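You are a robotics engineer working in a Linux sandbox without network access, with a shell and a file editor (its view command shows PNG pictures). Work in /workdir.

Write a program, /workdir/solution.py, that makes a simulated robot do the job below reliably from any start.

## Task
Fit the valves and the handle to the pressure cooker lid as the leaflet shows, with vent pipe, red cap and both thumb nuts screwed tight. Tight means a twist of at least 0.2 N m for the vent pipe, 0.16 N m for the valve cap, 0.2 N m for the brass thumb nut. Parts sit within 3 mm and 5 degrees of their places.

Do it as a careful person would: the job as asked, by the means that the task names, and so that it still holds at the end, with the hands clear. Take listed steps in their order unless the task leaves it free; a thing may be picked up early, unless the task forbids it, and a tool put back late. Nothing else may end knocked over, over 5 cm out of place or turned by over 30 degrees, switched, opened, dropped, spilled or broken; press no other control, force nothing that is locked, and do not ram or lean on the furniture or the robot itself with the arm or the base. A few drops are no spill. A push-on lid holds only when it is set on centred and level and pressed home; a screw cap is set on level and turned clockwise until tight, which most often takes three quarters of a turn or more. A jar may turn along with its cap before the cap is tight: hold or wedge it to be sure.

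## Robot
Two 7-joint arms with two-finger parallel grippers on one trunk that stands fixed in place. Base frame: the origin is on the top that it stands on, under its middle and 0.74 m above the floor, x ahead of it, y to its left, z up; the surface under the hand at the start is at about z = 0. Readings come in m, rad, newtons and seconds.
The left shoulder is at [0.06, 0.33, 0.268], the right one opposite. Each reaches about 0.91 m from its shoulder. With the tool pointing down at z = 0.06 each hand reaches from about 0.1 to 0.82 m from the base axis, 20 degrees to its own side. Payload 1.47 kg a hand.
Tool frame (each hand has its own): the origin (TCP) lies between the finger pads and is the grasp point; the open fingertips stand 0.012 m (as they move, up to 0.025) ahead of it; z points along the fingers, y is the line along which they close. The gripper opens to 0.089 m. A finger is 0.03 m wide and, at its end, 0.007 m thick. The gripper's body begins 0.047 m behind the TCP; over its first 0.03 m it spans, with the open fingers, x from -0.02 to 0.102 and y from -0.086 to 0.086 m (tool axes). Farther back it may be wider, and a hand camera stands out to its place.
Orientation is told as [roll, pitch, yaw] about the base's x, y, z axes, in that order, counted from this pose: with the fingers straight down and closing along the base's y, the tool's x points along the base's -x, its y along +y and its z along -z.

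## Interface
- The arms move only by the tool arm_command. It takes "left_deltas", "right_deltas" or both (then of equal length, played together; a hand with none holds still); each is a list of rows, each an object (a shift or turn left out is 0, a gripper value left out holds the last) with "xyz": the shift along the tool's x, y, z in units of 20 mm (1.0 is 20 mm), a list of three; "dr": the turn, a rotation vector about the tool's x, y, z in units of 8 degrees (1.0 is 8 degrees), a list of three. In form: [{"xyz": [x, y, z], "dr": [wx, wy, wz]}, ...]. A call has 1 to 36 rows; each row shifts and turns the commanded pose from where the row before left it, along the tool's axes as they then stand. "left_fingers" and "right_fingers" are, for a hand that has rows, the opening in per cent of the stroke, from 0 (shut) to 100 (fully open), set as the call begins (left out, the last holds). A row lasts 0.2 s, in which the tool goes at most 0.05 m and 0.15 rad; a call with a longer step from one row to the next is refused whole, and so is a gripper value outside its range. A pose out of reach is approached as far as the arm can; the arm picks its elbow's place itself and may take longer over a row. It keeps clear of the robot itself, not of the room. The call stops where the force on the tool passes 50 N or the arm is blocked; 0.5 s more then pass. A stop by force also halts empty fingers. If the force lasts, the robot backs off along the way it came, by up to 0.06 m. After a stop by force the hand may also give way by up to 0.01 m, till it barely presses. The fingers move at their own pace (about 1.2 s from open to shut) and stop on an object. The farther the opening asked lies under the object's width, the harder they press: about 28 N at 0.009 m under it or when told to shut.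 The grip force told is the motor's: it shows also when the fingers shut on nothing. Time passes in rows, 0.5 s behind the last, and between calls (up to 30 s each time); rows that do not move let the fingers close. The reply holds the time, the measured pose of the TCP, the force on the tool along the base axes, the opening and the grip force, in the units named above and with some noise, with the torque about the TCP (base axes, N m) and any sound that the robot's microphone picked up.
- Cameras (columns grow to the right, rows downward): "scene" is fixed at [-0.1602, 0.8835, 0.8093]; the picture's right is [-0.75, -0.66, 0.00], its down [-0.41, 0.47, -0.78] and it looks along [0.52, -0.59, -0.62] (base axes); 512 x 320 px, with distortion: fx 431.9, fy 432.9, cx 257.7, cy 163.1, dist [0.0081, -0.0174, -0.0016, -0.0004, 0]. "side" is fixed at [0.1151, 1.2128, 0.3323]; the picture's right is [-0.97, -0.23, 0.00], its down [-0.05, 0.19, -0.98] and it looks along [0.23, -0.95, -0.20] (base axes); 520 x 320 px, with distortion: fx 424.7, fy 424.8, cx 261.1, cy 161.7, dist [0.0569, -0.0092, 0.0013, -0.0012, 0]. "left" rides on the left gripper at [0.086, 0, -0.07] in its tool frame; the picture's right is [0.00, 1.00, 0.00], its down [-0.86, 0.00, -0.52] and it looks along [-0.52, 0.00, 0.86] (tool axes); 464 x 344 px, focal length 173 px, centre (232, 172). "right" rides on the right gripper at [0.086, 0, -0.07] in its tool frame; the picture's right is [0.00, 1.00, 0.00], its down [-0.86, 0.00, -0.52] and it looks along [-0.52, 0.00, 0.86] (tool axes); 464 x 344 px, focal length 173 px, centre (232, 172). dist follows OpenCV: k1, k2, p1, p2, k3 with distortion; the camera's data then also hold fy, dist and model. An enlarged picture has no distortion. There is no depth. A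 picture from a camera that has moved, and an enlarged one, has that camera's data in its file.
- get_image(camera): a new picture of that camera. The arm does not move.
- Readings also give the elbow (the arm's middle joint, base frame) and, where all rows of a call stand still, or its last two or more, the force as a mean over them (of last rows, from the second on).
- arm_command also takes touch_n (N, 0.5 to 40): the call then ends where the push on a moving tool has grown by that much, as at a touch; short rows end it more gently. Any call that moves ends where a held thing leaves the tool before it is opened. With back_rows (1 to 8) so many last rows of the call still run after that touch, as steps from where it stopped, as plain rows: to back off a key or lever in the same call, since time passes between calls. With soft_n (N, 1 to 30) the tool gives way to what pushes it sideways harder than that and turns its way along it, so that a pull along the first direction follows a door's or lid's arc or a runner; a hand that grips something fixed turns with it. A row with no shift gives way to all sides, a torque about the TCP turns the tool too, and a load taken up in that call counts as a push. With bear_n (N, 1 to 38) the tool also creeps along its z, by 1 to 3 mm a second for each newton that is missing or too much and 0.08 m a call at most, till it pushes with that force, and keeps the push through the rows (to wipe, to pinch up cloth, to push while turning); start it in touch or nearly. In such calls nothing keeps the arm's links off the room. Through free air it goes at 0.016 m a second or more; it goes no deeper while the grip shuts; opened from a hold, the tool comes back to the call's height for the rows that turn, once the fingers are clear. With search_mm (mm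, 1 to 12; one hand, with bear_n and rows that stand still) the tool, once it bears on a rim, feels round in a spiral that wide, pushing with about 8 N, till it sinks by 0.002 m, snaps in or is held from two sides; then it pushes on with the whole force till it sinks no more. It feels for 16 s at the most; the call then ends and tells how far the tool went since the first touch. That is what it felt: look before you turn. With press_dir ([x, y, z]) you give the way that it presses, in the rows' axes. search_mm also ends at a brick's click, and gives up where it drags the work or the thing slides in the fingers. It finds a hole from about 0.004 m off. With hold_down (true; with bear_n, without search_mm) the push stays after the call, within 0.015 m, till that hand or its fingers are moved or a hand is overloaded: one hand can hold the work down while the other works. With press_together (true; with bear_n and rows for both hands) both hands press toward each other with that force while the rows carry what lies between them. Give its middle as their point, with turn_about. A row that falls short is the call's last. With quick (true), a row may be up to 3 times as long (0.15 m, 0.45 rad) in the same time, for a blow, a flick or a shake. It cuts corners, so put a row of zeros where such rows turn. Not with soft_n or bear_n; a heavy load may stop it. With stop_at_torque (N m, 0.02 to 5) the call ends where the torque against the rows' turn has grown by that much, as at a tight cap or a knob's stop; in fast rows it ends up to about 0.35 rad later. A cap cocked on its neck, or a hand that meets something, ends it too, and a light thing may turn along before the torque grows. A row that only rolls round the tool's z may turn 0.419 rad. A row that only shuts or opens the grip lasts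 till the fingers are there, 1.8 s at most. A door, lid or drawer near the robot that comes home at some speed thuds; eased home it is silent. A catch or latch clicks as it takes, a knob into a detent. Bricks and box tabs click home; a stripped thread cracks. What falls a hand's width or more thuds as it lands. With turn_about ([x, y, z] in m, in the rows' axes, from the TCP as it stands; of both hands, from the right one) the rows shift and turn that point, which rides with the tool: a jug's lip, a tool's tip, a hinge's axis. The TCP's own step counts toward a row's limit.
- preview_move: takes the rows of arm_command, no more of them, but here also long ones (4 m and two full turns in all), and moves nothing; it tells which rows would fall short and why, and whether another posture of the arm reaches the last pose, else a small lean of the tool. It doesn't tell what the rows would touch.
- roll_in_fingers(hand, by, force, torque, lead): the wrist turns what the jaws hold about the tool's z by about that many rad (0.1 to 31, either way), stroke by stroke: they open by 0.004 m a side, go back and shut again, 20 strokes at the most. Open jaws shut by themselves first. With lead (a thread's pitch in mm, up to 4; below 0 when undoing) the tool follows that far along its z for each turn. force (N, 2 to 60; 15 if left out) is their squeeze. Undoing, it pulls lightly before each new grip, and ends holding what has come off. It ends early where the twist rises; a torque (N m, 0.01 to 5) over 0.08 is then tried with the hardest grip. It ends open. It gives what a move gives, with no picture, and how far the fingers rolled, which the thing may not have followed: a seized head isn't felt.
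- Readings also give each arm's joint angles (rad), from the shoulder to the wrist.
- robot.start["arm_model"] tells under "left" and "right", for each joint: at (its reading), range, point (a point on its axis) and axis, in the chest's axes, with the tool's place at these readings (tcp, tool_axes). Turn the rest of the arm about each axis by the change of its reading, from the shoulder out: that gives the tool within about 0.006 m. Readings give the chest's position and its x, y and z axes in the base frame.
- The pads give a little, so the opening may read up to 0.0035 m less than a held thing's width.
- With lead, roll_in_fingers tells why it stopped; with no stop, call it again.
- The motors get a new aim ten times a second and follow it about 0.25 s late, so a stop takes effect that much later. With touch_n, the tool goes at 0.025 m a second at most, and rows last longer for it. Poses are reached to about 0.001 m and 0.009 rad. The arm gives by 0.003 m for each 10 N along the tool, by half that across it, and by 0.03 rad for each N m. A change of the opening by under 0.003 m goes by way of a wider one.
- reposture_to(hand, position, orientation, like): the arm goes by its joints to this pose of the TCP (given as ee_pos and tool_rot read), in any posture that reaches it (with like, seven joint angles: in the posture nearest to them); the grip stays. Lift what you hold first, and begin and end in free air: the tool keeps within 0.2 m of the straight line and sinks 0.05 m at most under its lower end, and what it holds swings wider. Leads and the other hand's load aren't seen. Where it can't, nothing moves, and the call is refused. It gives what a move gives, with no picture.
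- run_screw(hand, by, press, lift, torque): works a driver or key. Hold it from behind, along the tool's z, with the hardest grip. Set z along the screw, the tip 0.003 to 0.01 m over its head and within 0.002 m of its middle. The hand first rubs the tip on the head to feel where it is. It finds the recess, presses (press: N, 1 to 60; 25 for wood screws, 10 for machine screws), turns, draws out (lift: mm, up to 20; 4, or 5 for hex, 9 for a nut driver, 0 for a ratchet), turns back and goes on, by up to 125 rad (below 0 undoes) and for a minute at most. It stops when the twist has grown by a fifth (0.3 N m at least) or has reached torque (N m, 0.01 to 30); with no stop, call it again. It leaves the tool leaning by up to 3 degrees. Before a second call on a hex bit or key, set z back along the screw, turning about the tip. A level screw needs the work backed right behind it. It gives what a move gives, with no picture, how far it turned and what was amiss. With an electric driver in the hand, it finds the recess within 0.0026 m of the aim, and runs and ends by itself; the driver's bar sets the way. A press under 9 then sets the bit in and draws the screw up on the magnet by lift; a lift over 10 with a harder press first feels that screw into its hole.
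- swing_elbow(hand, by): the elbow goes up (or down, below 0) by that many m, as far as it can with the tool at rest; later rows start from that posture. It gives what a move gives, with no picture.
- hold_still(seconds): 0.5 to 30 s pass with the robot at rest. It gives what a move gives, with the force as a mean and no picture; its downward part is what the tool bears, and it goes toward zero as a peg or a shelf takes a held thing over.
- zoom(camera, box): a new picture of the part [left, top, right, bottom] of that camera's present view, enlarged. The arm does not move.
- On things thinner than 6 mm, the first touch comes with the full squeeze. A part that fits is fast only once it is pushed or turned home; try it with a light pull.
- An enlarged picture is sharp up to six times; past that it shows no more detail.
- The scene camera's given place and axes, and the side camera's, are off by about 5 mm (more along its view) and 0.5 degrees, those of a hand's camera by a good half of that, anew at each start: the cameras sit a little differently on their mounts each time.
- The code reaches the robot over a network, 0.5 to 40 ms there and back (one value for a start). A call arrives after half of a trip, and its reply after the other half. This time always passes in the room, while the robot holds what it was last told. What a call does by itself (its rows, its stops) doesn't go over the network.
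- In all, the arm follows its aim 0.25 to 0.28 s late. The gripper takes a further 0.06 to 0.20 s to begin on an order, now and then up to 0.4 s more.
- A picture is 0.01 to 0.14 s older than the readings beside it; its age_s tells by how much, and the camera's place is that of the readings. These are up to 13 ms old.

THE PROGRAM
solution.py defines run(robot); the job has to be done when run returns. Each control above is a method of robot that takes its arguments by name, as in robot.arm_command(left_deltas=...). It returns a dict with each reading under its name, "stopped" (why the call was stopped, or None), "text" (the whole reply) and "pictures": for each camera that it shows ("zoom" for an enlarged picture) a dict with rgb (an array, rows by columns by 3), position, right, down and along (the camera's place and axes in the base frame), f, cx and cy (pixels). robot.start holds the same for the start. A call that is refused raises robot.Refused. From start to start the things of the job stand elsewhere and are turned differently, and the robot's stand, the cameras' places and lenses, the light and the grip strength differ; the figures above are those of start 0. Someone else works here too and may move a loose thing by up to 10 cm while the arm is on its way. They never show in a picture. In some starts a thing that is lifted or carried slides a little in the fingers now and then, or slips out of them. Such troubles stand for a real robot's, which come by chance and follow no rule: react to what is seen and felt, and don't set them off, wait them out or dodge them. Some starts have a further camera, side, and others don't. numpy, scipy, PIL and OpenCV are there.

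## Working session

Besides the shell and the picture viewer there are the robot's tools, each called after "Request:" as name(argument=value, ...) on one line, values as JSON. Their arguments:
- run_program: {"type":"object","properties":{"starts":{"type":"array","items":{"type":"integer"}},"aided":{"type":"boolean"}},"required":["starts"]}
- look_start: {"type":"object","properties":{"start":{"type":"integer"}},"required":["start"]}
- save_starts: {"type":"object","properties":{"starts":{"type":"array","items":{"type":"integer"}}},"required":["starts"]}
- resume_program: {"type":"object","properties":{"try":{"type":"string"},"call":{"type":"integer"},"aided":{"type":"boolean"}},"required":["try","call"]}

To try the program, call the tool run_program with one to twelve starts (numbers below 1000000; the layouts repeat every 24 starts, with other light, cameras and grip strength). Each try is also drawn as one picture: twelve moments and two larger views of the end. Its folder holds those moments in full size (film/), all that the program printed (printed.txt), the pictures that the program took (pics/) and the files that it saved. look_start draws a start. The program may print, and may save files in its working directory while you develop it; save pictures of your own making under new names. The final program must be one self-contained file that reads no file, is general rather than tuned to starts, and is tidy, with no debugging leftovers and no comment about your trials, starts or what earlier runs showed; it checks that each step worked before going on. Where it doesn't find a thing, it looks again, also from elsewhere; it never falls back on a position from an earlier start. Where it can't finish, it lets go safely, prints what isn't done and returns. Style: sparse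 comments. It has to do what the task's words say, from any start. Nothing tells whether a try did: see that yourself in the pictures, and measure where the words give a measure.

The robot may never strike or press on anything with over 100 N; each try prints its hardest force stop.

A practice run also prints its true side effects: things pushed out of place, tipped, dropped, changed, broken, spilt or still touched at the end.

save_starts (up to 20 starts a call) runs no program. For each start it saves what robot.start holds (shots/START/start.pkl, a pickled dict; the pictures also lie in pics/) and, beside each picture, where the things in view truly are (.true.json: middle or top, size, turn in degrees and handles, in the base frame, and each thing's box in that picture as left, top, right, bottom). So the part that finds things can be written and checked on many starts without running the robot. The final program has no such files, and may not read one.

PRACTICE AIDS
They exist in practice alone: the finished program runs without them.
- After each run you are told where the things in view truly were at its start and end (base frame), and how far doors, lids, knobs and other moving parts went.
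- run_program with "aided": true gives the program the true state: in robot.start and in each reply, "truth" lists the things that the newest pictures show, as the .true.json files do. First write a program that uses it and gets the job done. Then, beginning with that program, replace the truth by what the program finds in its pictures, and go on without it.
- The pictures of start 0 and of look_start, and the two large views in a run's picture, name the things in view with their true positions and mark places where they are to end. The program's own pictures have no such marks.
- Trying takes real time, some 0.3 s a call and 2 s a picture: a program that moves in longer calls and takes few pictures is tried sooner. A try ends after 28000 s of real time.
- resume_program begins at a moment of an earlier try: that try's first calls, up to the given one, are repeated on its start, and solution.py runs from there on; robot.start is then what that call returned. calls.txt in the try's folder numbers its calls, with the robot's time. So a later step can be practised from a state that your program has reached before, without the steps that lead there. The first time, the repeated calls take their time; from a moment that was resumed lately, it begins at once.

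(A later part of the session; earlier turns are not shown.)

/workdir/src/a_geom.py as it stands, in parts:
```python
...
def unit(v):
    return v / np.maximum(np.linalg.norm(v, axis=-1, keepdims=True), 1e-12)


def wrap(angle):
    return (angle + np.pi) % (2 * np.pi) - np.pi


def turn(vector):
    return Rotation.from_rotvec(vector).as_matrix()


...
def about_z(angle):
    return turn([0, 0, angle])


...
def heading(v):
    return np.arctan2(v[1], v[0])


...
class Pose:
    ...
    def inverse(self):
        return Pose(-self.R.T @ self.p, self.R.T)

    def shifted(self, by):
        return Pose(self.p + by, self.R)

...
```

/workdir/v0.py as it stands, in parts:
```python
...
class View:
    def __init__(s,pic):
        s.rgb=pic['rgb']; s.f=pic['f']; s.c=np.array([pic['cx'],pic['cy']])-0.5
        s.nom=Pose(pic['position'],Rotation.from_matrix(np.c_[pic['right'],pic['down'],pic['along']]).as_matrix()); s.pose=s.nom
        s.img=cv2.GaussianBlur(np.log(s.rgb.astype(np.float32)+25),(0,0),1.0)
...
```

View /workdir/m.png

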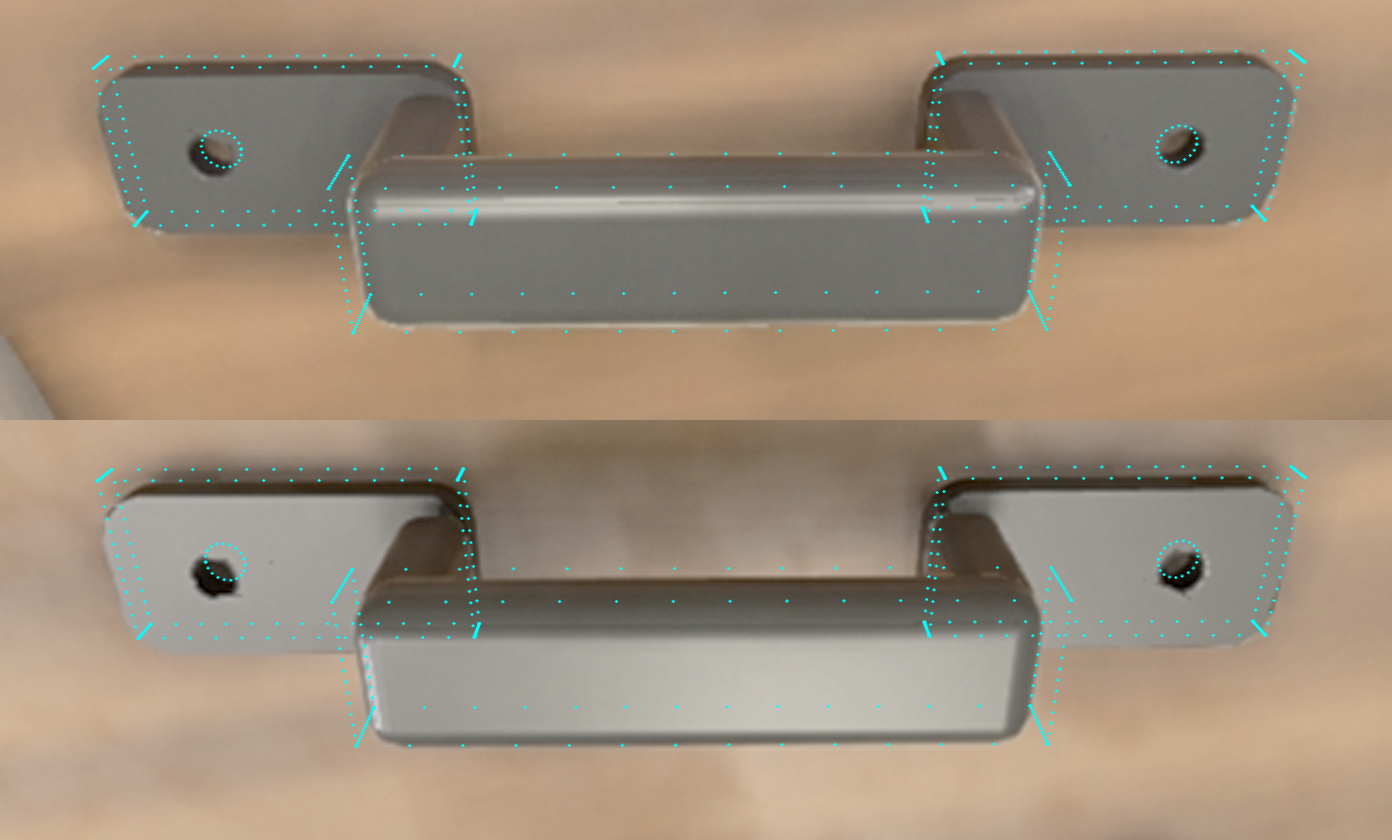

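```bash
cd /workdir; cat > src/b_shapes.py <<'E'

# ---------------------------------------------------------------- shapes (sizes in mm)

def circle(r, z, x=0.0, y=0.0, count=48):
    a = np.linspace(0, 2 * np.pi, count, endpoint=False)
    return (np.c_[x + r * np.cos(a), y + r * np.sin(a), np.full(count, z)],
            np.c_[-np.sin(a), np.cos(a), np.zeros(count)])


def line(a, b, spacing):
    count = max(2, int(np.linalg.norm(b - a) / spacing))
    t = (np.arange(count)[:, None] + 0.5) / count
    return a + t * (b - a), np.tile(unit(b - a), (count, 1))


def gap_of(excess):
    """Signed distance to a solid from how far a point lies beyond each of its faces."""
    return np.linalg.norm(np.maximum(excess, 0), axis=-1) + np.minimum(excess.max(-1), 0)


class Shape:
    def contour(self, eye):
        """Points and tangents of the edges that show from eye."""
        P, T = (np.vstack(x) for x in zip(*self.edges(eye)))
        steps = np.geomspace(0.5 * MM, 2 * self.reach, 24)[:, None, None]
        shown = ~self.inside(P + steps * unit(eye - P)).any(0)
        return P[shown], T[shown]

    def inside(self, P):
        return self.distance(P) < -0.1 * MM


class Round(Shape):
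    """A turned part: (radius, height) from foot to top, which of these show as rims, and its bores."""

    def __init__(self, profile, rims, bores=()):
        self.profile = np.array(profile, float) * MM
        self.rims = [self.profile[i] for i in rims]
        self.bores = [np.array(b) * MM for b in bores]
        self.radius, self.height = self.profile.max(0)
        self.middle = UP * self.height / 2
        self.reach = np.hypot(self.radius, self.height / 2)
        self.walls = [(a, b) for a, b in zip(self.profile, self.profile[1:]) if b[1] > a[1]]

    def inside(self, P):
        r = np.interp(P[..., 2], self.profile[:, 1], self.profile[:, 0])
        return (np.abs(P[..., 2] - self.height / 2) < self.height / 2 - 0.1 * MM) & (
            np.hypot(P[..., 0], P[..., 1]) < r - 0.1 * MM)

    def distance(self, P):
        r, z = np.hypot(P[..., 0], P[..., 1]), P[..., 2]
        return np.min([gap_of(np.stack([r - max(a[0], b[0]), a[1] - z, z - b[1]], -1))
                       for a, b in self.walls], axis=0)

    def edges(self, eye):
        spacing = self.radius / 8
        rims = self.rims + [(r, z) for r, z in self.bores if (eye[2] > z) == (z > 0)]
        out = [circle(r, z, count=max(10, int(2 * np.pi * r / spacing))) for r, z in rims]
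        for (r0, z0), (r1, z1) in self.walls:
            c = (r0 + (r1 - r0) / (z1 - z0) * (eye[2] - z0)) / (np.hypot(*eye[:2]) + 1e-9)
            if z1 - z0 > 3.5 * MM and abs(c) < 1:
                for a in heading(eye) + np.arccos(c) * np.array([-1, 1]):
                    d = np.array([np.cos(a), np.sin(a), 0])
                    out.append(line(r0 * d + z0 * UP, r1 * d + z1 * UP, spacing))
        return out

    def lowest(self, R):
        return (self.profile[:, 1] * R[2, 2] - self.profile[:, 0] * np.hypot(*R[2, :2])).min()

    def surface(self):
        return np.vstack([circle(r, z, count=12)[0] for r, z in self.profile])


class Blocks(Shape):
    """A part made of boxes (x0, x1, y0, y1, z0, z1, rounding of the corners) and its holes (r, z, x, y)."""

    def __init__(self, boxes, holes=()):
        boxes = np.array(boxes, float) * MM
        self.low, self.high, self.rounding = boxes[:, 0:6:2], boxes[:, 1:6:2], boxes[:, 6]
        self.holes = [np.array(h) * MM for h in holes]
        self.middle = (self.low.min(0) + self.high.max(0)) / 2
        self.height = self.high[:, 2].max()
        self.reach = np.linalg.norm(self.high.max(0) - self.middle)
        self.corners = np.array([np.where([i & 1, i & 2, i & 4], b, a)
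                                 for a, b in zip(self.low, self.high) for i in range(8)])

    def distance(self, P):
        P = P[..., None, :]
        return gap_of(np.maximum(self.low - P, P - self.high)).min(-1)

    def edges(self, eye):
        out = [circle(*hole, count=20) for hole in self.holes if (eye[2] > hole[1]) == (hole[1] > 0)]
        for low, high, rounding in zip(self.low, self.high, self.rounding):
            for k, i, j in (0, 1, 2), (1, 2, 0), (2, 0, 1):
                for si, sj in (0, 0), (0, 1), (1, 0), (1, 1):
                    a, b = low.copy(), high.copy()
                    a[i] = b[i] = (low, high)[si][i]
                    a[j] = b[j] = (low, high)[sj][j]
                    a[k], b[k] = a[k] + rounding, b[k] - rounding
                    outline = ((eye[i] > a[i]) == si) != ((eye[j] > a[j]) == sj)
                    if outline and b[k] - a[k] > 5 * MM:
                        P, T = line(a, b, self.reach / 35)
                        alone = (gap_of(np.maximum(self.low - P[:, None], P[:, None] - self.high)) < 1e-4).sum(1) < 2
                        out.append((P[alone], T[alone]))
        return out

    def lowest(self, R):
        return (self.corners @ R[2]).min()

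    def surface(self):
        return self.corners


SHAPES = {
    "washer": Round([(12.9, 0), (12.9, 4)], [0, 1], [(5.3, 4), (5.3, 0)]),
    "vent pipe": Round([(13.3, 0), (13.3, 14), (3.55, 14.6), (3.55, 35), (1.8, 39.3)], [0, 1, 2, 4], [(5, 0)]),
    "plunger": Round([(3.9, 0), (3.9, 11.5), (6.4, 11.5), (6.4, 21), (5.1, 22.7)], [0, 2, 3, 4]),
    "cap": Round([(13.8, 0), (13.8, 26), (13.4, 29.2), (5, 31)], [0, 1, 2], [(8.5, 0)]),
    "handle": Blocks([(41, 104, -15, 15, 0, 6, 7), (-104, -41, -15, 15, 0, 6, 7),
                      (41, 50, -11, 11, 6, 39, 2), (-50, -41, -11, 11, 6, 39, 2),
                      (-50, 50, -11.2, 11.2, 39, 49.2, 4)],
                     [(4, z, x, 0) for x in (-85.5, 85.5) for z in (0, 6)]),
    "nut": Round([(12.7, 0), (12.7, 15)], [0, 1], [(3.6, 15), (3.6, 0)]),
    "weight": Round([(16, 0), (16, 19), (15.8, 21.4), (7.3, 21.4), (10.7, 34), (8.9, 37.3)],
                    [0, 2, 3, 4, 5], [(4, 0)]),
}
LID = Round([(152, 0), (152, 13), (142, 14), (142, 22), (120, 36.5)], [1])
STUB = Round([(4.85, 0), (4.85, 8.3), (3.9, 8.3), (3.9, 10.9)], [0, 1, 3])
SEAT = Round([(7.9, 0), (7.9, 13.1)], [0, 1], [(4.5, 13.1)])
STUD = Round([(3, 0), (3, 22), (2, 23.5)], [2])
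ON_LID = {"stub": (STUB, -50, 55), "seat": (SEAT, 50, 55), "stud 1": (STUD, -85.5, -35), "stud 2": (STUD, 85.5, -35)}
BOARD = Blocks([(-75, 75, -55, 55, 0, 8, 1), (-49, -41, 3, 53, 8, 16, 1), (30, 48, 0, 18, 8, 20, 9)])
WASHER_ON_BOARD = np.array([-45, 28, 16]) * MM

E
cat > src/c_view.py <<'E'

# ---------------------------------------------------------------- pictures

class View:
    """A picture with its camera; mount is the camera's error in its own axes."""

    def __init__(self, picture, mount=Pose()):
        self.rgb = picture["rgb"]
        self.size = np.array(self.rgb.shape[1::-1])
        self.f = np.array([picture["f"], picture.get("fy", picture["f"])])
        self.centre = np.array([picture["cx"], picture["cy"]]) - 0.5
        self.dist = np.array(picture.get("dist", np.zeros(5)))
        axes = np.c_[picture["right"], picture["down"], picture["along"]]
        self.told = Pose(picture["position"], Rotation.from_matrix(axes).as_matrix())
        self.pose = self.told @ mount
        self.log = np.log(self.rgb.astype(np.float32) + 20)
        self.smooth = cv2.GaussianBlur(self.log, (0, 0), 1.0)
        self.blind = np.zeros(self.rgb.shape[:2], np.uint8)

    def bend(self, xy):
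        r2 = np.minimum((xy ** 2).sum(-1, keepdims=True), 1)
        return 1 + r2 * (self.dist[0] + r2 * self.dist[1])

    def depth(self, P):
        return (P - self.pose.p) @ self.pose.axis

    def pixel(self, P):
        d = (P - self.pose.p) @ self.pose.R
        xy = d[..., :2] / np.maximum(d[..., 2:], 1e-6)
        return self.centre + self.f * xy * self.bend(xy)

    def on_level(self, uv, z):
        xy = (np.asarray(uv) - self.centre) / self.f
        xy = xy / self.bend(xy)
        ray = np.concatenate([xy, np.ones_like(xy[..., :1])], -1) @ self.pose.R.T
        return self.pose.p + ray * (z - self.pose.p[2]) / np.minimum(ray[..., 2:], -1e-3)

    def shows(self, uv, border=0):
        i = np.clip(uv, 0, self.size - 1).round().astype(int)
        within = ((uv >= border) & (uv <= self.size - 1 - border)).all(-1)
        return within & (self.blind[i[..., 1], i[..., 0]] == 0)

    def sample(self, image, uv):
        uv = np.clip(uv, -1e4, 1e4).astype(np.float32)
        grid = uv if uv.ndim == 3 else uv[None]
        values = cv2.remap(image, grid[..., 0], grid[..., 1], cv2.INTER_LINEAR, borderMode=cv2.BORDER_REPLICATE)
        return values if uv.ndim == 3 else values[0]

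    def outline(self, shape, pose):
        """A shape's edges in the world and in the picture, with their normals there."""
        P, T = shape.contour(pose.inverse()(self.pose.p))
        P = pose(P)
        uv = self.pixel(P)
        t = unit(self.pixel(P + 1e-4 * T @ pose.R.T) - uv)
        return P, uv, np.c_[-t[:, 1], t[:, 0]]

    def nearest_edges(self, uv, normal, reach):
        offsets = np.arange(-reach - 1, reach + 1.1, 0.5)
        values = self.sample(self.smooth, uv[:, None] + offsets[:, None] * normal[:, None])
        slope = np.linalg.norm(values[:, 2:] - values[:, :-2], axis=2)
        before, here, after = slope[:, :-2], slope[:, 1:-1], slope[:, 2:]
        offsets = offsets[2:-2]
        merit = np.sqrt(here) * ((here >= before) & (here >= after)) * np.exp(-0.5 * (offsets / reach) ** 2)
        pick = np.arange(len(uv)), merit.argmax(1)
        bow = np.minimum(before[pick] - 2 * here[pick] + after[pick], -1e-6)
        found = merit[pick] > 0
        shift = offsets[pick[1]] + found * 0.25 * (before[pick] - after[pick]) / bow
        return shift, found * np.clip((here[pick] - 0.015) / 0.06, 0, 1)

    def edge_terms(self, shape, pose, reach):
        """For each edge point: where it is, its error in pixels, the error's gradient and a weight."""
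        P, uv, normal = self.outline(shape, pose)
        shown = self.shows(uv, 2)
        if shown.sum() < 8:
            return np.zeros((0, 3)), np.zeros(0), np.zeros((0, 3)), np.zeros(0)
        P, uv, normal = P[shown], uv[shown], normal[shown]
        shift, strength = self.nearest_edges(uv, normal, reach)
        gradient = np.stack([((self.pixel(P + d) - uv) * normal).sum(1) for d in np.eye(3) * 1e-5], 1) / 1e-5
        return P, shift, gradient, strength

    def support(self, shape, pose):
        """The share of a shape's edges that the picture bears out, and their length in the picture."""
        P, shift, _, strength = self.edge_terms(shape, pose, 2)
        if len(P) < 0.5 * len(self.outline(shape, pose)[0]) or not len(P):
            return 0.0
        return float((strength * np.exp(-0.5 * (shift / 1.6) ** 2)).mean())

    def edge_maps(self, step):
        """Edge strength in eight directions, at one pixel in step."""
        small = cv2.resize(cv2.GaussianBlur(self.log, (0, 0), 0.5 * step), None, fx=1 / step, fy=1 / step,
                           interpolation=cv2.INTER_AREA)
        gx, gy = cv2.Sobel(small, -1, 1, 0) / 8, cv2.Sobel(small, -1, 0, 1) / 8
        along = [np.linalg.norm(gx * np.cos(a) + gy * np.sin(a), axis=2) for a in np.arange(8) * np.pi / 8]
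        maps = [np.tanh(np.maximum(along[k] - along[k - 4], 0) / 0.07) for k in range(8)]
        return np.array([m - 0.6 * cv2.blur(m, (9, 9)) for m in maps], np.float32)


def solve_weighted(J, error, weight, prior, x, reach):
    """A robust least-squares step from x, drawn toward zero by prior."""
    step = np.zeros(len(x))
    for _ in range(4):
        w = weight / (1 + ((error - J @ step) / max(0.7, reach / 3)) ** 2)
        step = np.linalg.solve(J.T @ (w[:, None] * J) + np.diag(prior), J.T @ (w * error) - prior * x)
    return step


def refine(views, shape, pose, slack, axes=np.eye(3), reaches=(8, 5, 3, 2, 2)):
    """Fits a pose to the edges. slack: how far it may shift along and turn about axes."""
    x, start, pivot = np.zeros(6), pose, pose(shape.middle)
    prior = 1 / np.maximum(slack, 1e-5) ** 2
    for reach in reaches:
        P, shift, gradient, strength = (np.concatenate(a) for a in
                                        zip(*[v.edge_terms(shape, pose, reach) for v in views]))
        if len(P) < 8:
            break
        J = np.c_[gradient @ axes, np.cross(P - pose(shape.middle), gradient) @ axes]
        x += solve_weighted(J, shift, strength * 40 / len(P), prior, x, reach)
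        R = turn(axes @ x[3:]) @ start.R
        pose = Pose(pivot + axes @ x[:3] - R @ shape.middle, R)
    return pose


def slide(view, shape, guesses, within, keep=3):
    """Slides each guessed pose over the picture, by up to within (m); the best few, at their own heights."""
    scale = view.f[0] / view.depth(guesses[0](shape.middle))
    step = int(np.clip(round(scale * min(shape.reach, 0.02) / 25), 1, 3))
    span = int(np.clip(within * scale / step, 2, view.size[0] / step))
    maps = np.pad(view.edge_maps(step), ((0, 0), (2 * span, 2 * span), (2 * span, 2 * span)))
    rated = []
    for guess in guesses:
        _, uv, normal = view.outline(shape, guess)
        cells = ((uv + 0.5) / step - 0.5).round().astype(int) + span
        bins = (np.arctan2(normal[:, 1], normal[:, 0]) * 8 / np.pi).round().astype(int) % 8
        total = np.zeros((2 * span + 1, 2 * span + 1), np.float32)
        for (u, v), k in zip(cells, bins):
            if 0 <= u < maps.shape[2] - 2 * span and 0 <= v < maps.shape[1] - 2 * span:
                total += maps[k, v:v + 2 * span + 1, u:u + 2 * span + 1]
        _, best, _, at = cv2.minMaxLoc(total)
        middle = guess(shape.middle)
        moved = view.on_level(view.pixel(middle) + (np.array(at) - span) * step, middle[2])
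        rated.append((best / (len(uv) + 20), guess.shifted(moved - middle)))
    return [pose for _, pose in sorted(rated, key=lambda r: -r[0])[:keep]]

E
cat > dev.py <<'E'
import glob,pickle,json,time,sys,os
for f in sorted(glob.glob('/workdir/src/*.py')): exec(compile(open(f).read(),f,'exec'))
def truth(s): return json.load(open(f'/workdir/shots/{s}/pics/000_scene.true.json'))['things']
def start(s): return pickle.load(open(f'/workdir/shots/{s}/start.pkl','rb'))
def dots(im,uv,c=(0,255,255),k=1,r=12):
    for u in uv:
        if np.abs(u).max()<3000: cv2.circle(im,tuple((((u+0.5)*k-0.5)*16).round().astype(int)),r,c,-1,cv2.LINE_AA,4)
def sheet(tiles,cols,name='m.png',scale=1):
    h=max(t.shape[0] for t in tiles); w=max(t.shape[1] for t in tiles); M=np.zeros((h*((len(tiles)+cols-1)//cols),w*cols,3),np.uint8)
    for k,t in enumerate(tiles):
        if t.ndim==2: t=np.dstack([t]*3)
        M[k//cols*h:k//cols*h+t.shape[0],k%cols*w:k%cols*w+t.shape[1]]=t
    if scale!=1: M=cv2.resize(M,None,fx=scale,fy=scale,interpolation=cv2.INTER_AREA)
    cv2.imwrite('/workdir/'+name,M[...,::-1])
E
cat > t.py <<'E'
exec(open('dev.py').read())
tiles=[]
for s in (0,1,2,4,8,17,19,21):
    d=start(s)
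    for cam in ('scene','side','left','right'):
        v=View(d['pictures'][cam]); L=cv2.GaussianBlur(np.log(v.rgb.astype(np.float32)+8),(0,0),1)
        u=L[...,0]-L[...,1]
        tiles.append(cv2.applyColorMap(np.clip((u+0.2)/0.8*255,0,255).astype(np.uint8),cv2.COLORMAP_TURBO)[...,::-1])
sheet(tiles,8,scale=0.45)
E
python3 t.py
```

```text
(no output)
```

View /workdir/m.png

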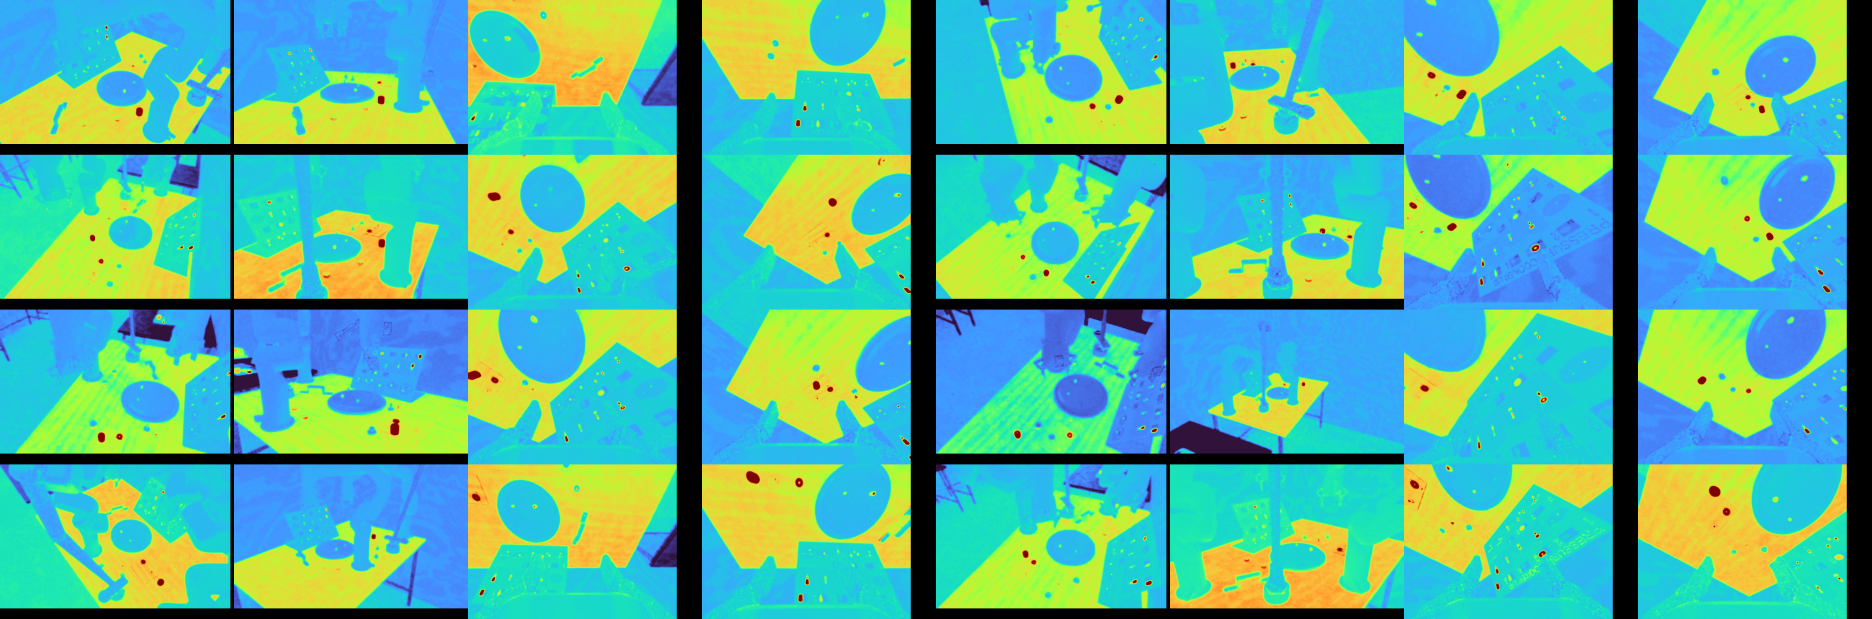

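```bash
cd /workdir; cat > src/d_table.py <<'E'

# ---------------------------------------------------------------- the table from above

def chroma(rgb, blur=0.7):
    """Log ratios red/green and green/blue."""
    log = np.log(cv2.GaussianBlur(rgb.astype(np.float32), (0, 0), blur) + 8)
    return log[..., :2] - log[..., 1:]


def wood_and_grey(view):
    """The chroma of the table and of colourless things in a wide picture."""
    c = chroma(view.rgb).reshape(-1, 2)
    level = np.percentile(c[:, 0], 95) - 0.12
    for _ in range(5):
        wood, grey = np.median(c[c[:, 0] > level], axis=0), np.median(c[c[:, 0] <= level], axis=0)
        level = 0.55 * wood[0] + 0.45 * grey[0]
    return wood, grey


class TableMap:
    """Where pictures have shown bare wood."""
    CELL = 0.005
    LOW = np.array([-0.8, -1.3])
    COUNT = (420, 520)

    def __init__(self):
        cells = np.stack(np.meshgrid(*map(np.arange, self.COUNT), indexing="ij"), -1)
        self.points = np.dstack([self.LOW + cells * self.CELL, np.zeros(self.COUNT)])
        self.wood = np.zeros(self.COUNT, bool)
        self.other = np.zeros(self.COUNT, bool)

    def add(self, view):
        wood, grey = wood_and_grey(view)
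        if wood[0] - grey[0] < 0.15:
            return
        uv = view.pixel(self.points)
        ray = unit(self.points - view.pose.p)
        shown = view.shows(uv, 1) & (ray[..., 2] < -0.3) & (ray @ view.pose.axis > 0.4)
        woody = view.sample(chroma(view.rgb)[..., 0], uv) > 0.55 * wood[0] + 0.45 * grey[0]
        self.other |= shown & ~woody
        found = cv2.morphologyEx((shown & woody).astype(np.uint8), cv2.MORPH_OPEN, np.ones((5, 5)))
        _, labels, stats, _ = cv2.connectedComponentsWithStats(found)
        self.wood |= (found > 0) & (stats[labels, cv2.CC_STAT_AREA] * self.CELL ** 2 > 0.02)

    def outline(self):
        """Corners of the rectangle round the wood."""
        return cv2.boxPoints(cv2.minAreaRect(self.points[self.wood][:, :2].astype(np.float32)))

    def match(self, covered, bare):
        """How well each cell suits a pattern of covered and bare offsets."""
        def mean(image, mask):
            return cv2.filter2D(image.astype(np.float32), -1, mask.astype(np.float32) / mask.sum(),
                                borderType=cv2.BORDER_CONSTANT)
        return mean(self.wood, bare) + mean(self.other & ~self.wood, covered) - 2 * mean(self.wood, covered)

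    def offsets(self, half):
        steps = np.arange(-half, half + 1) * self.CELL
        return np.stack(np.meshgrid(steps, steps, indexing="ij"), -1)

    def lid(self):
        r = np.linalg.norm(self.offsets(40), axis=2)
        rating = self.match(r < LID.radius, (r > LID.radius + 0.008) & (r < LID.radius + 0.04))
        best = np.unravel_index(rating.argmax(), rating.shape)
        return self.points[best].copy(), rating[best]

    def leaflet(self, lid):
        """The leaflet's stand, which faces the lid; y points to its back."""
        away = self.points - lid
        rated = []
        for yaw in np.radians(np.arange(0, 360, 3)):
            R = about_z(yaw)
            x, y = np.moveaxis(self.offsets(54) @ R[:2, :2], -1, 0)
            stand = (np.abs(x) < 0.21) & (np.abs(y) < 0.096)
            beside = (np.abs(x) < 0.24) & (y > -0.126) & (y < -0.06) & ~stand
            rating = self.match(stand & (y < 0), beside)
            rating[(away @ R[:, 1] < 0.2) | (np.linalg.norm(away, axis=2) > 0.7)] = -1
            best = np.unravel_index(rating.argmax(), rating.shape)
            rated.append((rating[best], Pose(self.points[best], R)))
        rating, pose = max(rated, key=lambda r: r[0])
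        return pose, rating

E
cat > t.py <<'E'
exec(open('dev.py').read())
tiles=[]
for s in range(24):
    d=start(s); T={x['name']:x for x in truth(s)}; m=TableMap(); t0=time.time()
    for cam in ('scene','left','right'): m.add(View(d['pictures'][cam]))
    lid,r=m.lid(); lf,r2=m.leaflet(lid); o=m.outline()
    e=lf.inverse()(np.array(T['leaflet']['centre']))
    print(s,np.round((lid-T['cooker lid']['centre'])[:2]*1000),round(r,2),np.round(e[:2]*1000),round(np.degrees(heading(lf.R[:,0]))-T['leaflet']['yaw']),round(r2,2),np.round([np.linalg.norm(o[0]-o[1]),np.linalg.norm(o[1]-o[2])],2),round(time.time()-t0,1))
    im=np.dstack([m.wood*200,m.other*70,m.other*70]).astype(np.uint8)
    px=lambda p:((np.asarray(p)[...,:2]-m.LOW)/m.CELL)[...,::-1].round().astype(np.int32)
    cv2.polylines(im,[px(o)],True,(255,255,0),2); cv2.polylines(im,[px(lf(np.array([[-.21,-.096,0],[.21,-.096,0],[.21,.096,0],[-.21,.096,0]])))],True,(255,255,255),2)
    cv2.circle(im,tuple(px(lid)),30,(0,255,0),2)
    for y in(-.33,0,.33): cv2.circle(im,tuple(px([.06*(y!=0),y])),10,(255,255,255),-1)
    tiles.append(im[::-1,::-1])
sheet(tiles,6,scale=0.5)
E
python3 t.py
```

```text
0 [7. 1.] 1.93 [-4. -7.] 0 1.93 [0.87 1.3 ] 16.0
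1 [-3.  1.] 1.98 [3. 0.] 1 1.92 [1.3  0.87] 15.8
2 [-3.  1.] 1.99 [1. 0.] 0 1.99 [1.28 0.87] 13.5
3 [ 0. -1.] 1.83 [-24.   3.] 3 1.65 [1.2  0.87] 14.7
4 [-25.   1.] 1.84 [7. 3.] 1 1.9 [1.33 0.9 ] 16.0
5 [ 4. -2.] 1.92 [ 6. -5.] 0 1.95 [0.87 1.31] 15.7
6 [-12.   4.] 1.94 [ 184. -830.] 178 1.83 [1.29 0.87] 14.4
7 [2. 1.] 1.98 [ 0. -1.] 0 1.92 [1.05 0.87] 16.4
8 [-21.   5.] 1.82 [6. 2.] -1 1.84 [1.3  0.87] 16.1
9 [-11.   8.] 1.95 [ 7. -4.] 2 1.91 [1.33 0.88] 16.8
10 [-4.  1.] 1.92 [ 3. -1.] -1 1.84 [1.32 0.87] 15.6
11 [-3.  8.] 1.95 [ 8. -7.] 3 1.9 [1.31 0.88] 16.0
12 [-4.  5.] 1.81 [ 5. -5.] 1 1.94 [1.3  0.87] 16.2
13 [-2.  4.] 1.97 [-1. -5.] 0 1.94 [1.28 0.87] 16.4
14 [0. 3.] 1.98 [11. -8.] 1 1.89 [1.21 0.87] 16.8
15 [ 7. -8.] 1.93 [-6. -1.] 1 1.93 [1.26 0.87] 17.8
16 [ 1. -2.] 2.0 [ 4. -5.] 1 1.91 [1.26 0.88] 16.4
17 [-16.   2.] 1.94 [ 1. -1.] -1 1.87 [1.32 0.86] 16.9
18 [-9.  6.] 1.95 [ 9. -1.] 1 1.93 [1.33 0.88] 16.2
19 [ 3. -2.] 1.85 [-1. -4.] -1 1.82 [1.29 0.88] 17.3
20 [-6. -3.] 2.0 [ 1. -1.] 1 1.94 [0.86 1.3 ] 17.2
21 [-18.   7.] 1.97 [-5. -8.] 1 1.9 [1.31 0.87] 16.4
22 [-5. -9.] 1.6 [ 253. -825.] 179 1.86 [0.88 1.33] 15.1
23 [-7.  4.] 1.79 [ 2. -6.] 0 1.96 [1.31 0.87] 16.0
```

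View /workdir/m.png

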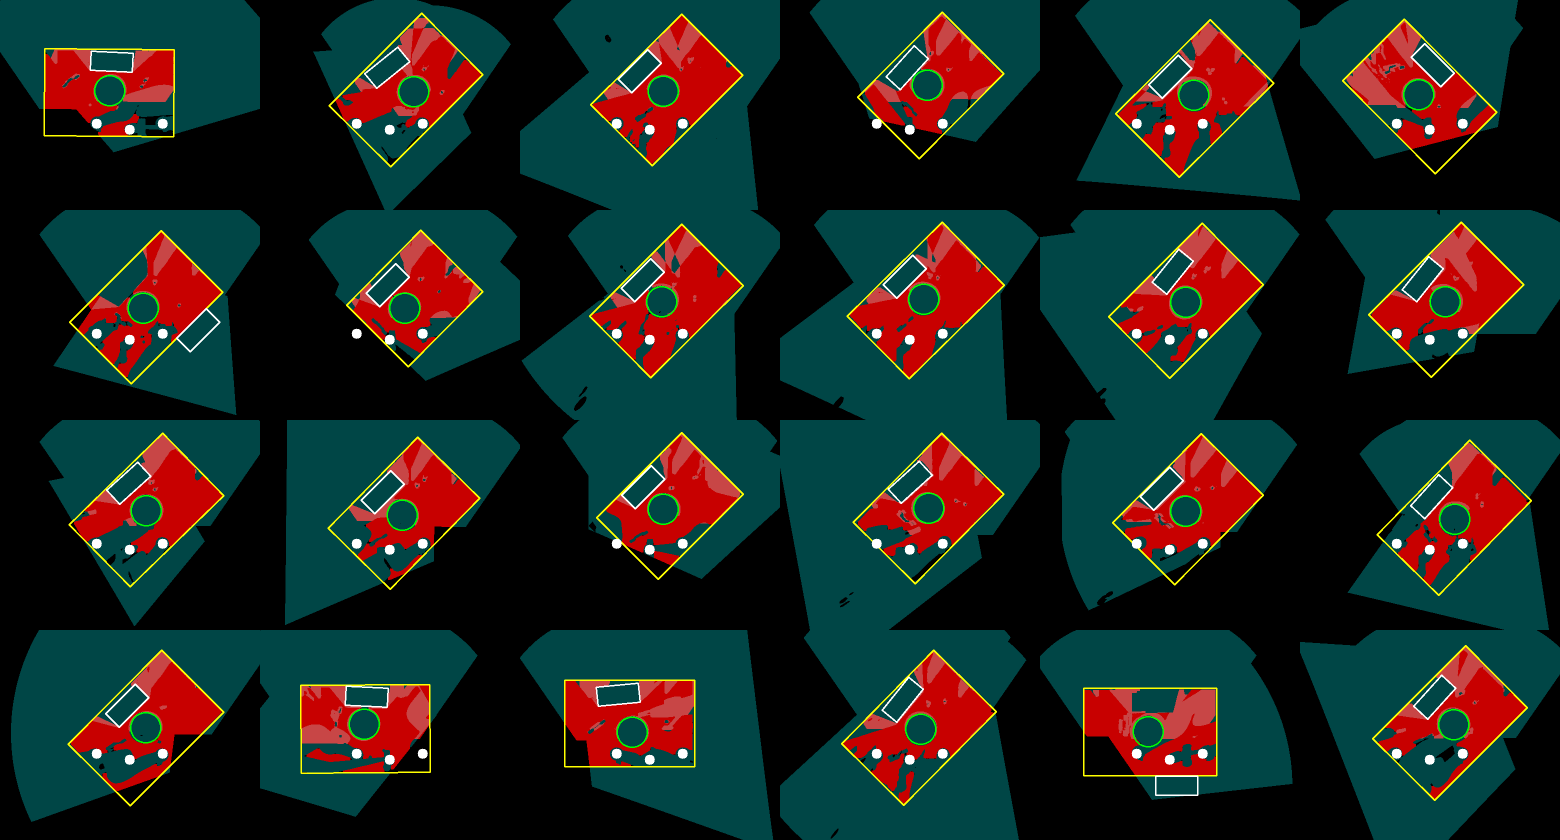

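```bash
cd /workdir; python3 - <<'E'
s=open('src/d_table.py').read()
a=s.index('    def outline(self):')
s=s[:a]+'''    def outline(self):
        """The middle, axes and half sides of the rectangle round the wood."""
        middle, sides, angle = cv2.minAreaRect(self.points[self.wood][:, :2].astype(np.float32))
        return Pose([*middle, 0], about_z(np.radians(angle))), np.array(sides) / 2

    def match(self, covered, bare, inset):
        """The place, at least inset within the table, that best suits a pattern of covered and bare cells."""
        frame, half = self.outline()
        box = tuple(slice(i.min(), i.max() + 1) for i in np.nonzero(self.wood))
        wood, points = self.wood[box].astype(np.float32), self.points[box]
        hidden = (self.other & ~self.wood)[box].astype(np.float32)
        covered, bare = covered / covered.sum(), bare / bare.sum()
        rating = (cv2.filter2D(wood, -1, bare - 2 * covered, borderType=cv2.BORDER_CONSTANT)
                  + cv2.filter2D(hidden, -1, covered, borderType=cv2.BORDER_CONSTANT))
        rating[(np.abs(frame.inverse()(points)[..., :2]) > half - inset).any(-1)] = -1
        best = np.unravel_index(rating.argmax(), rating.shape)
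        return rating[best], points[best].copy()

    def offsets(self, half):
        steps = np.arange(-half, half + 1) * self.CELL
        return np.stack(np.meshgrid(steps, steps, indexing="ij"), -1)

    def lid(self):
        r = np.linalg.norm(self.offsets(40), axis=2)
        return self.match(r < LID.radius, (r > LID.radius + 0.008) & (r < LID.radius + 0.04), 0.14)

    def leaflet(self, lid):
        """The leaflet's stand, which faces the lid; y points to its back."""
        rated = [(-1, Pose())]
        square = heading(self.outline()[0].R[:, 0]) + np.arange(4)[:, None] * np.pi / 2
        for yaw in (square + np.radians(np.arange(-15, 16, 3))).ravel():
            R = about_z(yaw)
            x, y = np.moveaxis(self.offsets(54) @ R[:2, :2], -1, 0)
            stand = (np.abs(x) < 0.21) & (np.abs(y) < 0.096)
            beside = (np.abs(x) < 0.24) & (y > -0.126) & (y < -0.06) & ~stand
            rating, place = self.match(stand & (y < 0), beside, 0.05)
            if (place - lid) @ R[:, 1] > 0.2:
                rated.append((rating, Pose(place, R)))
        return max(rated, key=lambda r: r[0])

'''
open('src/d_table.py','w').write(s)
E
cat > src/e_body.py <<'E'

# ---------------------------------------------------------------- the robot's body

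HAND_CAMERA = Pose([0.086, 0, -0.07], np.c_[[0, 1, 0], unit(np.array([-0.856, 0, -0.517])),
                                            unit(np.array([-0.517, 0, 0.856]))])
STROKE = 0.089


def fingertip(width):
    """How far the fingertips stand ahead of the TCP."""
    return np.interp(width, [0, 0.013, 0.022, 0.031, 0.045, 0.062, 0.089],
                     [0.0243, 0.0254, 0.0254, 0.0248, 0.0235, 0.0206, 0.0124])


def beads(a, b, radius, count):
    return np.c_[np.linspace(a, b, count), np.full(count, radius)]


def finger_balls(width):
    """Balls (x, y, z, r) in the tool frame that fill the fingers."""
    tip, half, out = fingertip(width), width / 2, []
    for side in -1, 1:
        for back, r in (0.0035, 0.0035), (0.010, 0.0038), (0.018, 0.0045), (0.027, 0.006), (0.037, 0.007):
            y = side * (half + r)
            out.append(beads([r - 0.015, y, tip - back], [0.015 - r, y, tip - back], r, 5 if r < 0.005 else 3))
    return np.vstack(out)


def hand_balls(width):
    """The same for knuckles, body, camera and wrist."""
    tip, half = fingertip(width), width / 2
    out = [beads([0.086, 0, -0.072], [0.04, 0, -0.12], 0.022, 4), beads([0, 0, -0.13], [0, 0, -0.26], 0.047, 4),
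           beads([-0.05, 0, -0.09], [-0.05, 0, -0.12], 0.027, 2)]
    for side in -1, 1:
        out += [beads([0, side * (half + 0.016), tip - 0.055], [0, side * (half + 0.026), tip - 0.075], 0.018, 3),
                beads([0, side * (half + 0.026), tip - 0.075], [0, side * 0.035, -0.085], 0.018, 3),
                [[0, side * 0.016, -0.087, 0.038]]]
    return np.vstack(out)


MAST = np.vstack([beads([0, 0, 0.02], [0, 0, 0.07], 0.05, 3), beads([0.03, 0, 0.1], [-0.09, 0, 0.1], 0.04, 5),
                  beads([0, 0, 0.11], [-0.17, 0, 0.75], 0.028, 18), beads([-0.17, 0, 0.8], [-0.05, 0, 0.95], 0.1, 3)])


def placed(pose, balls):
    return np.c_[pose(balls[:, :3]), balls[:, 3]]


def ball_gap(a, b):
    return (np.linalg.norm(a[:, None, :3] - b[:, :3], axis=2) - a[:, 3:] - b[:, 3]).min()


class Chain:
    """The kinematics of an arm."""

    def __init__(self, model, chest):
        self.at, self.range = np.array(model["at"]), np.array(model["range"])
        self.points, self.axes = chest(model["point"]), unit(np.array(model["axis"]) @ chest.R.T)
        self.tool = chest @ Pose(model["tcp"], Rotation.from_matrix(np.array(model["tool_axes"]).T).as_matrix())
        self.cross = np.array([np.cross(np.eye(3), a) for a in self.axes])
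        self.shoulder = self.points[0]
        foot = self.shoulder * [1, 1, 0]
        self.column = np.vstack([beads(foot + 0.02 * UP, foot + 0.28 * UP, 0.05, 11), [[*(foot - 0.03 * UP), 0.072]]])

    def forward(self, q):
        """The tool's pose, and a point on each joint's axis and its direction."""
        a = (np.asarray(q) - self.at)[:, None, None]
        turns = np.eye(3) + np.sin(a) * self.cross + (1 - np.cos(a)) * self.cross @ self.cross
        R, t, points, axes = np.eye(3), np.zeros(3), [], []
        for point, axis, step in zip(self.points, self.axes, turns):
            points.append(R @ point + t)
            axes.append(R @ axis)
            R = R @ step
            t = points[-1] - R @ point
        return Pose(t, R) @ self.tool, np.array(points), np.array(axes)

    def inverse(self, goal, q=None, swivel=0.0):
        """Joints for a tool pose, near q or else with the elbow up; None if there are none."""
        away = goal.p - 0.247 * goal.axis - self.shoulder
        if np.linalg.norm(away) > 0.725:
            return None
        if q is None:
            far = np.linalg.norm(away[:2])
            q = [np.sign(self.axes[0, 2]) * heading(away), 3 * far - 1.3, swivel, 3.6 - 3.3 * far, 0, 0.9, 0]
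            q[6] = self.spin_for(q, goal)
        q, free = np.array(q, float), [0, 1, 3, 4, 5, 6]
        for _ in range(30):
            pose, points, axes = self.forward(q)
            error = np.r_[goal.p - pose.p, 0.3 * cv2.Rodrigues(goal.R @ pose.R.T)[0].ravel()]
            if np.linalg.norm(error) < 3e-4:
                q = wrap(q)
                return q if ((q > self.range[:, 0] + 0.05) & (q < self.range[:, 1] - 0.05)).all() else None
            J = np.vstack([np.cross(axes, pose.p - points).T, 0.3 * axes.T])[:, free]
            step = J.T @ np.linalg.solve(J @ J.T + 1e-4 * np.eye(6), error)
            q[free] += step * min(1, 0.5 / np.abs(step).max())
        return None

    def spin_for(self, q, goal):
        pose, _, axes = self.forward(q)
        return np.sign(axes[6] @ pose.axis) * heading(pose.R.T @ goal.R[:, 0])

    def links(self, q):
        """The tool's pose and balls for the upper arm and for the forearm."""
        pose, (shoulder, _, upper, elbow, wrist, _, flange), axes = self.forward(q)
        up, out = unit(upper - shoulder), axes[4] * np.sign(axes[4] @ (wrist - elbow))
        bend, root = shoulder + 0.07 * axes[1], wrist - 0.24 * out
        upper_arm = [beads(bend, bend + 0.1 * up, 0.052, 3), beads(shoulder + 0.16 * up, elbow, 0.052, 4)]
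        forearm = [beads(elbow - 0.06 * axes[3], root - 0.04 * axes[3], 0.05, 3),
                   beads(root, wrist - 0.12 * out, 0.046, 3),
                   beads(wrist - 0.09 * out + 0.04 * axes[5], wrist + 0.06 * axes[5], 0.042, 3),
                   beads(wrist, flange - 0.097 * pose.axis, 0.044, 3)]
        return pose, np.vstack(upper_arm), np.vstack(forearm)

E
cat > t.py <<'E'
exec(open('dev.py').read())
tiles=[]
for s,cam in ((0,'side'),(7,'side'),(22,'side'),(13,'scene'),(19,'scene'),(3,'side')):
    d=start(s); v=View(d['pictures'][cam]); im=cv2.resize(v.rgb,None,fx=1.3,fy=1.3)
    ch=Pose(d['chest position'],np.array(d['chest axes']).T); B=[MAST]
    for h in('left','right'):
        C=Chain(d['arm_model'][h],ch); p,a,b=C.links(d[h+'_joint angles']); B+=[a,b,C.column,placed(p,hand_balls(.089)),placed(p,finger_balls(.089))]
    M=np.zeros(im.shape[:2],np.uint8)
    for b in np.vstack(B):
        z=v.depth(b[:3])
        if z>0.1: cv2.circle(M,tuple((v.pixel(b[:3])*1.3).astype(int)),int(1.3*b[3]*v.f[0]/z),255,-1)
    im[cv2.morphologyEx(M,cv2.MORPH_GRADIENT,np.ones((2,2)))>0]=(255,0,255)
    lf=[x for x in truth(s) if x['name']=='leaflet'][0]; P=Pose(lf['centre'][:2]+[0],about_z(np.radians(lf['yaw'])))
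    dots(im,v.pixel(P(np.array([[x,y,z] for x in(-.21,.21) for y,z in((-.0965,0),(.0965,0),(.05,.265))]))),k=1.3,r=40)
    tiles.append(im)
sheet(tiles,3)
E
python3 t.py
```

```text
(no output)
```

View /workdir/m.png

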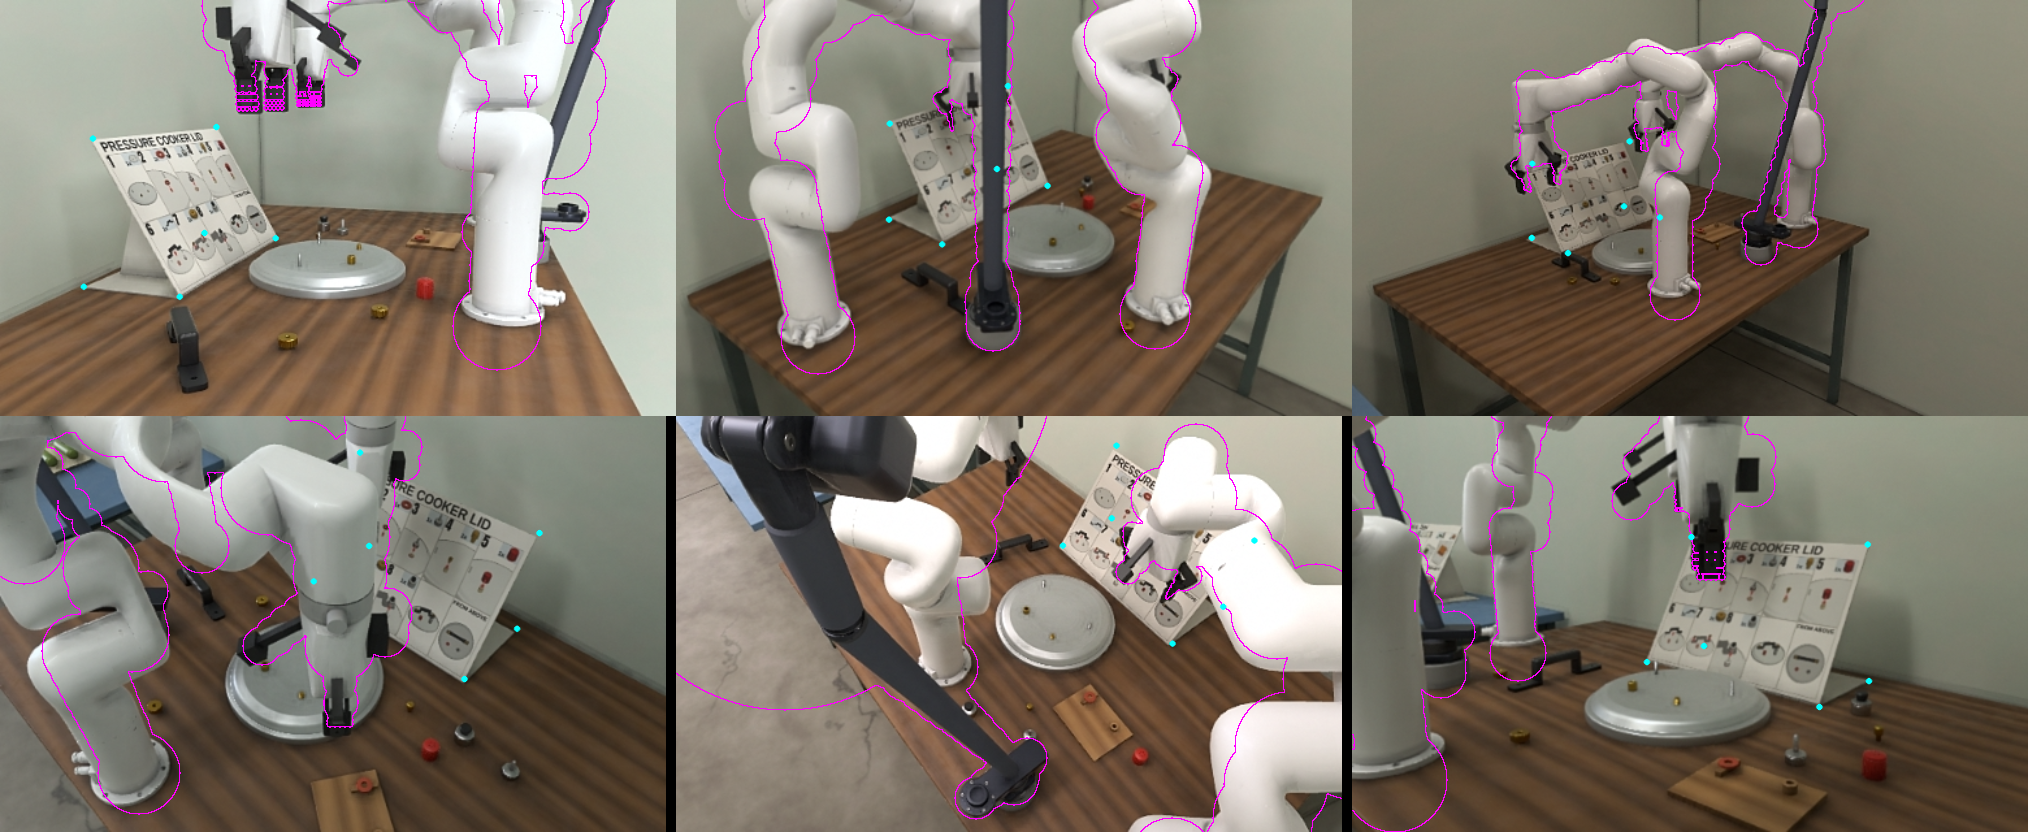

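```bash
cd /workdir; python3 - <<'E'
s=open('src/e_body.py').read()
s=s.replace("shoulder + 0.07 * axes[1]","shoulder - 0.07 * axes[1]").replace("beads(elbow - 0.06 * axes[3], root - 0.04 * axes[3], 0.05, 3)","beads(elbow + 0.065 * axes[3], root + 0.04 * axes[3], 0.05, 3)").replace("wrist - 0.09 * out + 0.04 * axes[5], wrist + 0.06 * axes[5]","wrist - 0.09 * out - 0.04 * axes[5], wrist - 0.06 * axes[5]")
open('src/e_body.py','w').write(s)
s=open('t.py').read().replace("((0,'side'),(7,'side'),(22,'side'),(13,'scene'),(19,'scene'),(3,'side'))","((0,'scene'),(7,'side'),(22,'side'),(13,'scene'),(10,'scene'),(20,'side'))")
open('t.py','w').write(s)
E
python3 t.py
```

```text
(no output)
```

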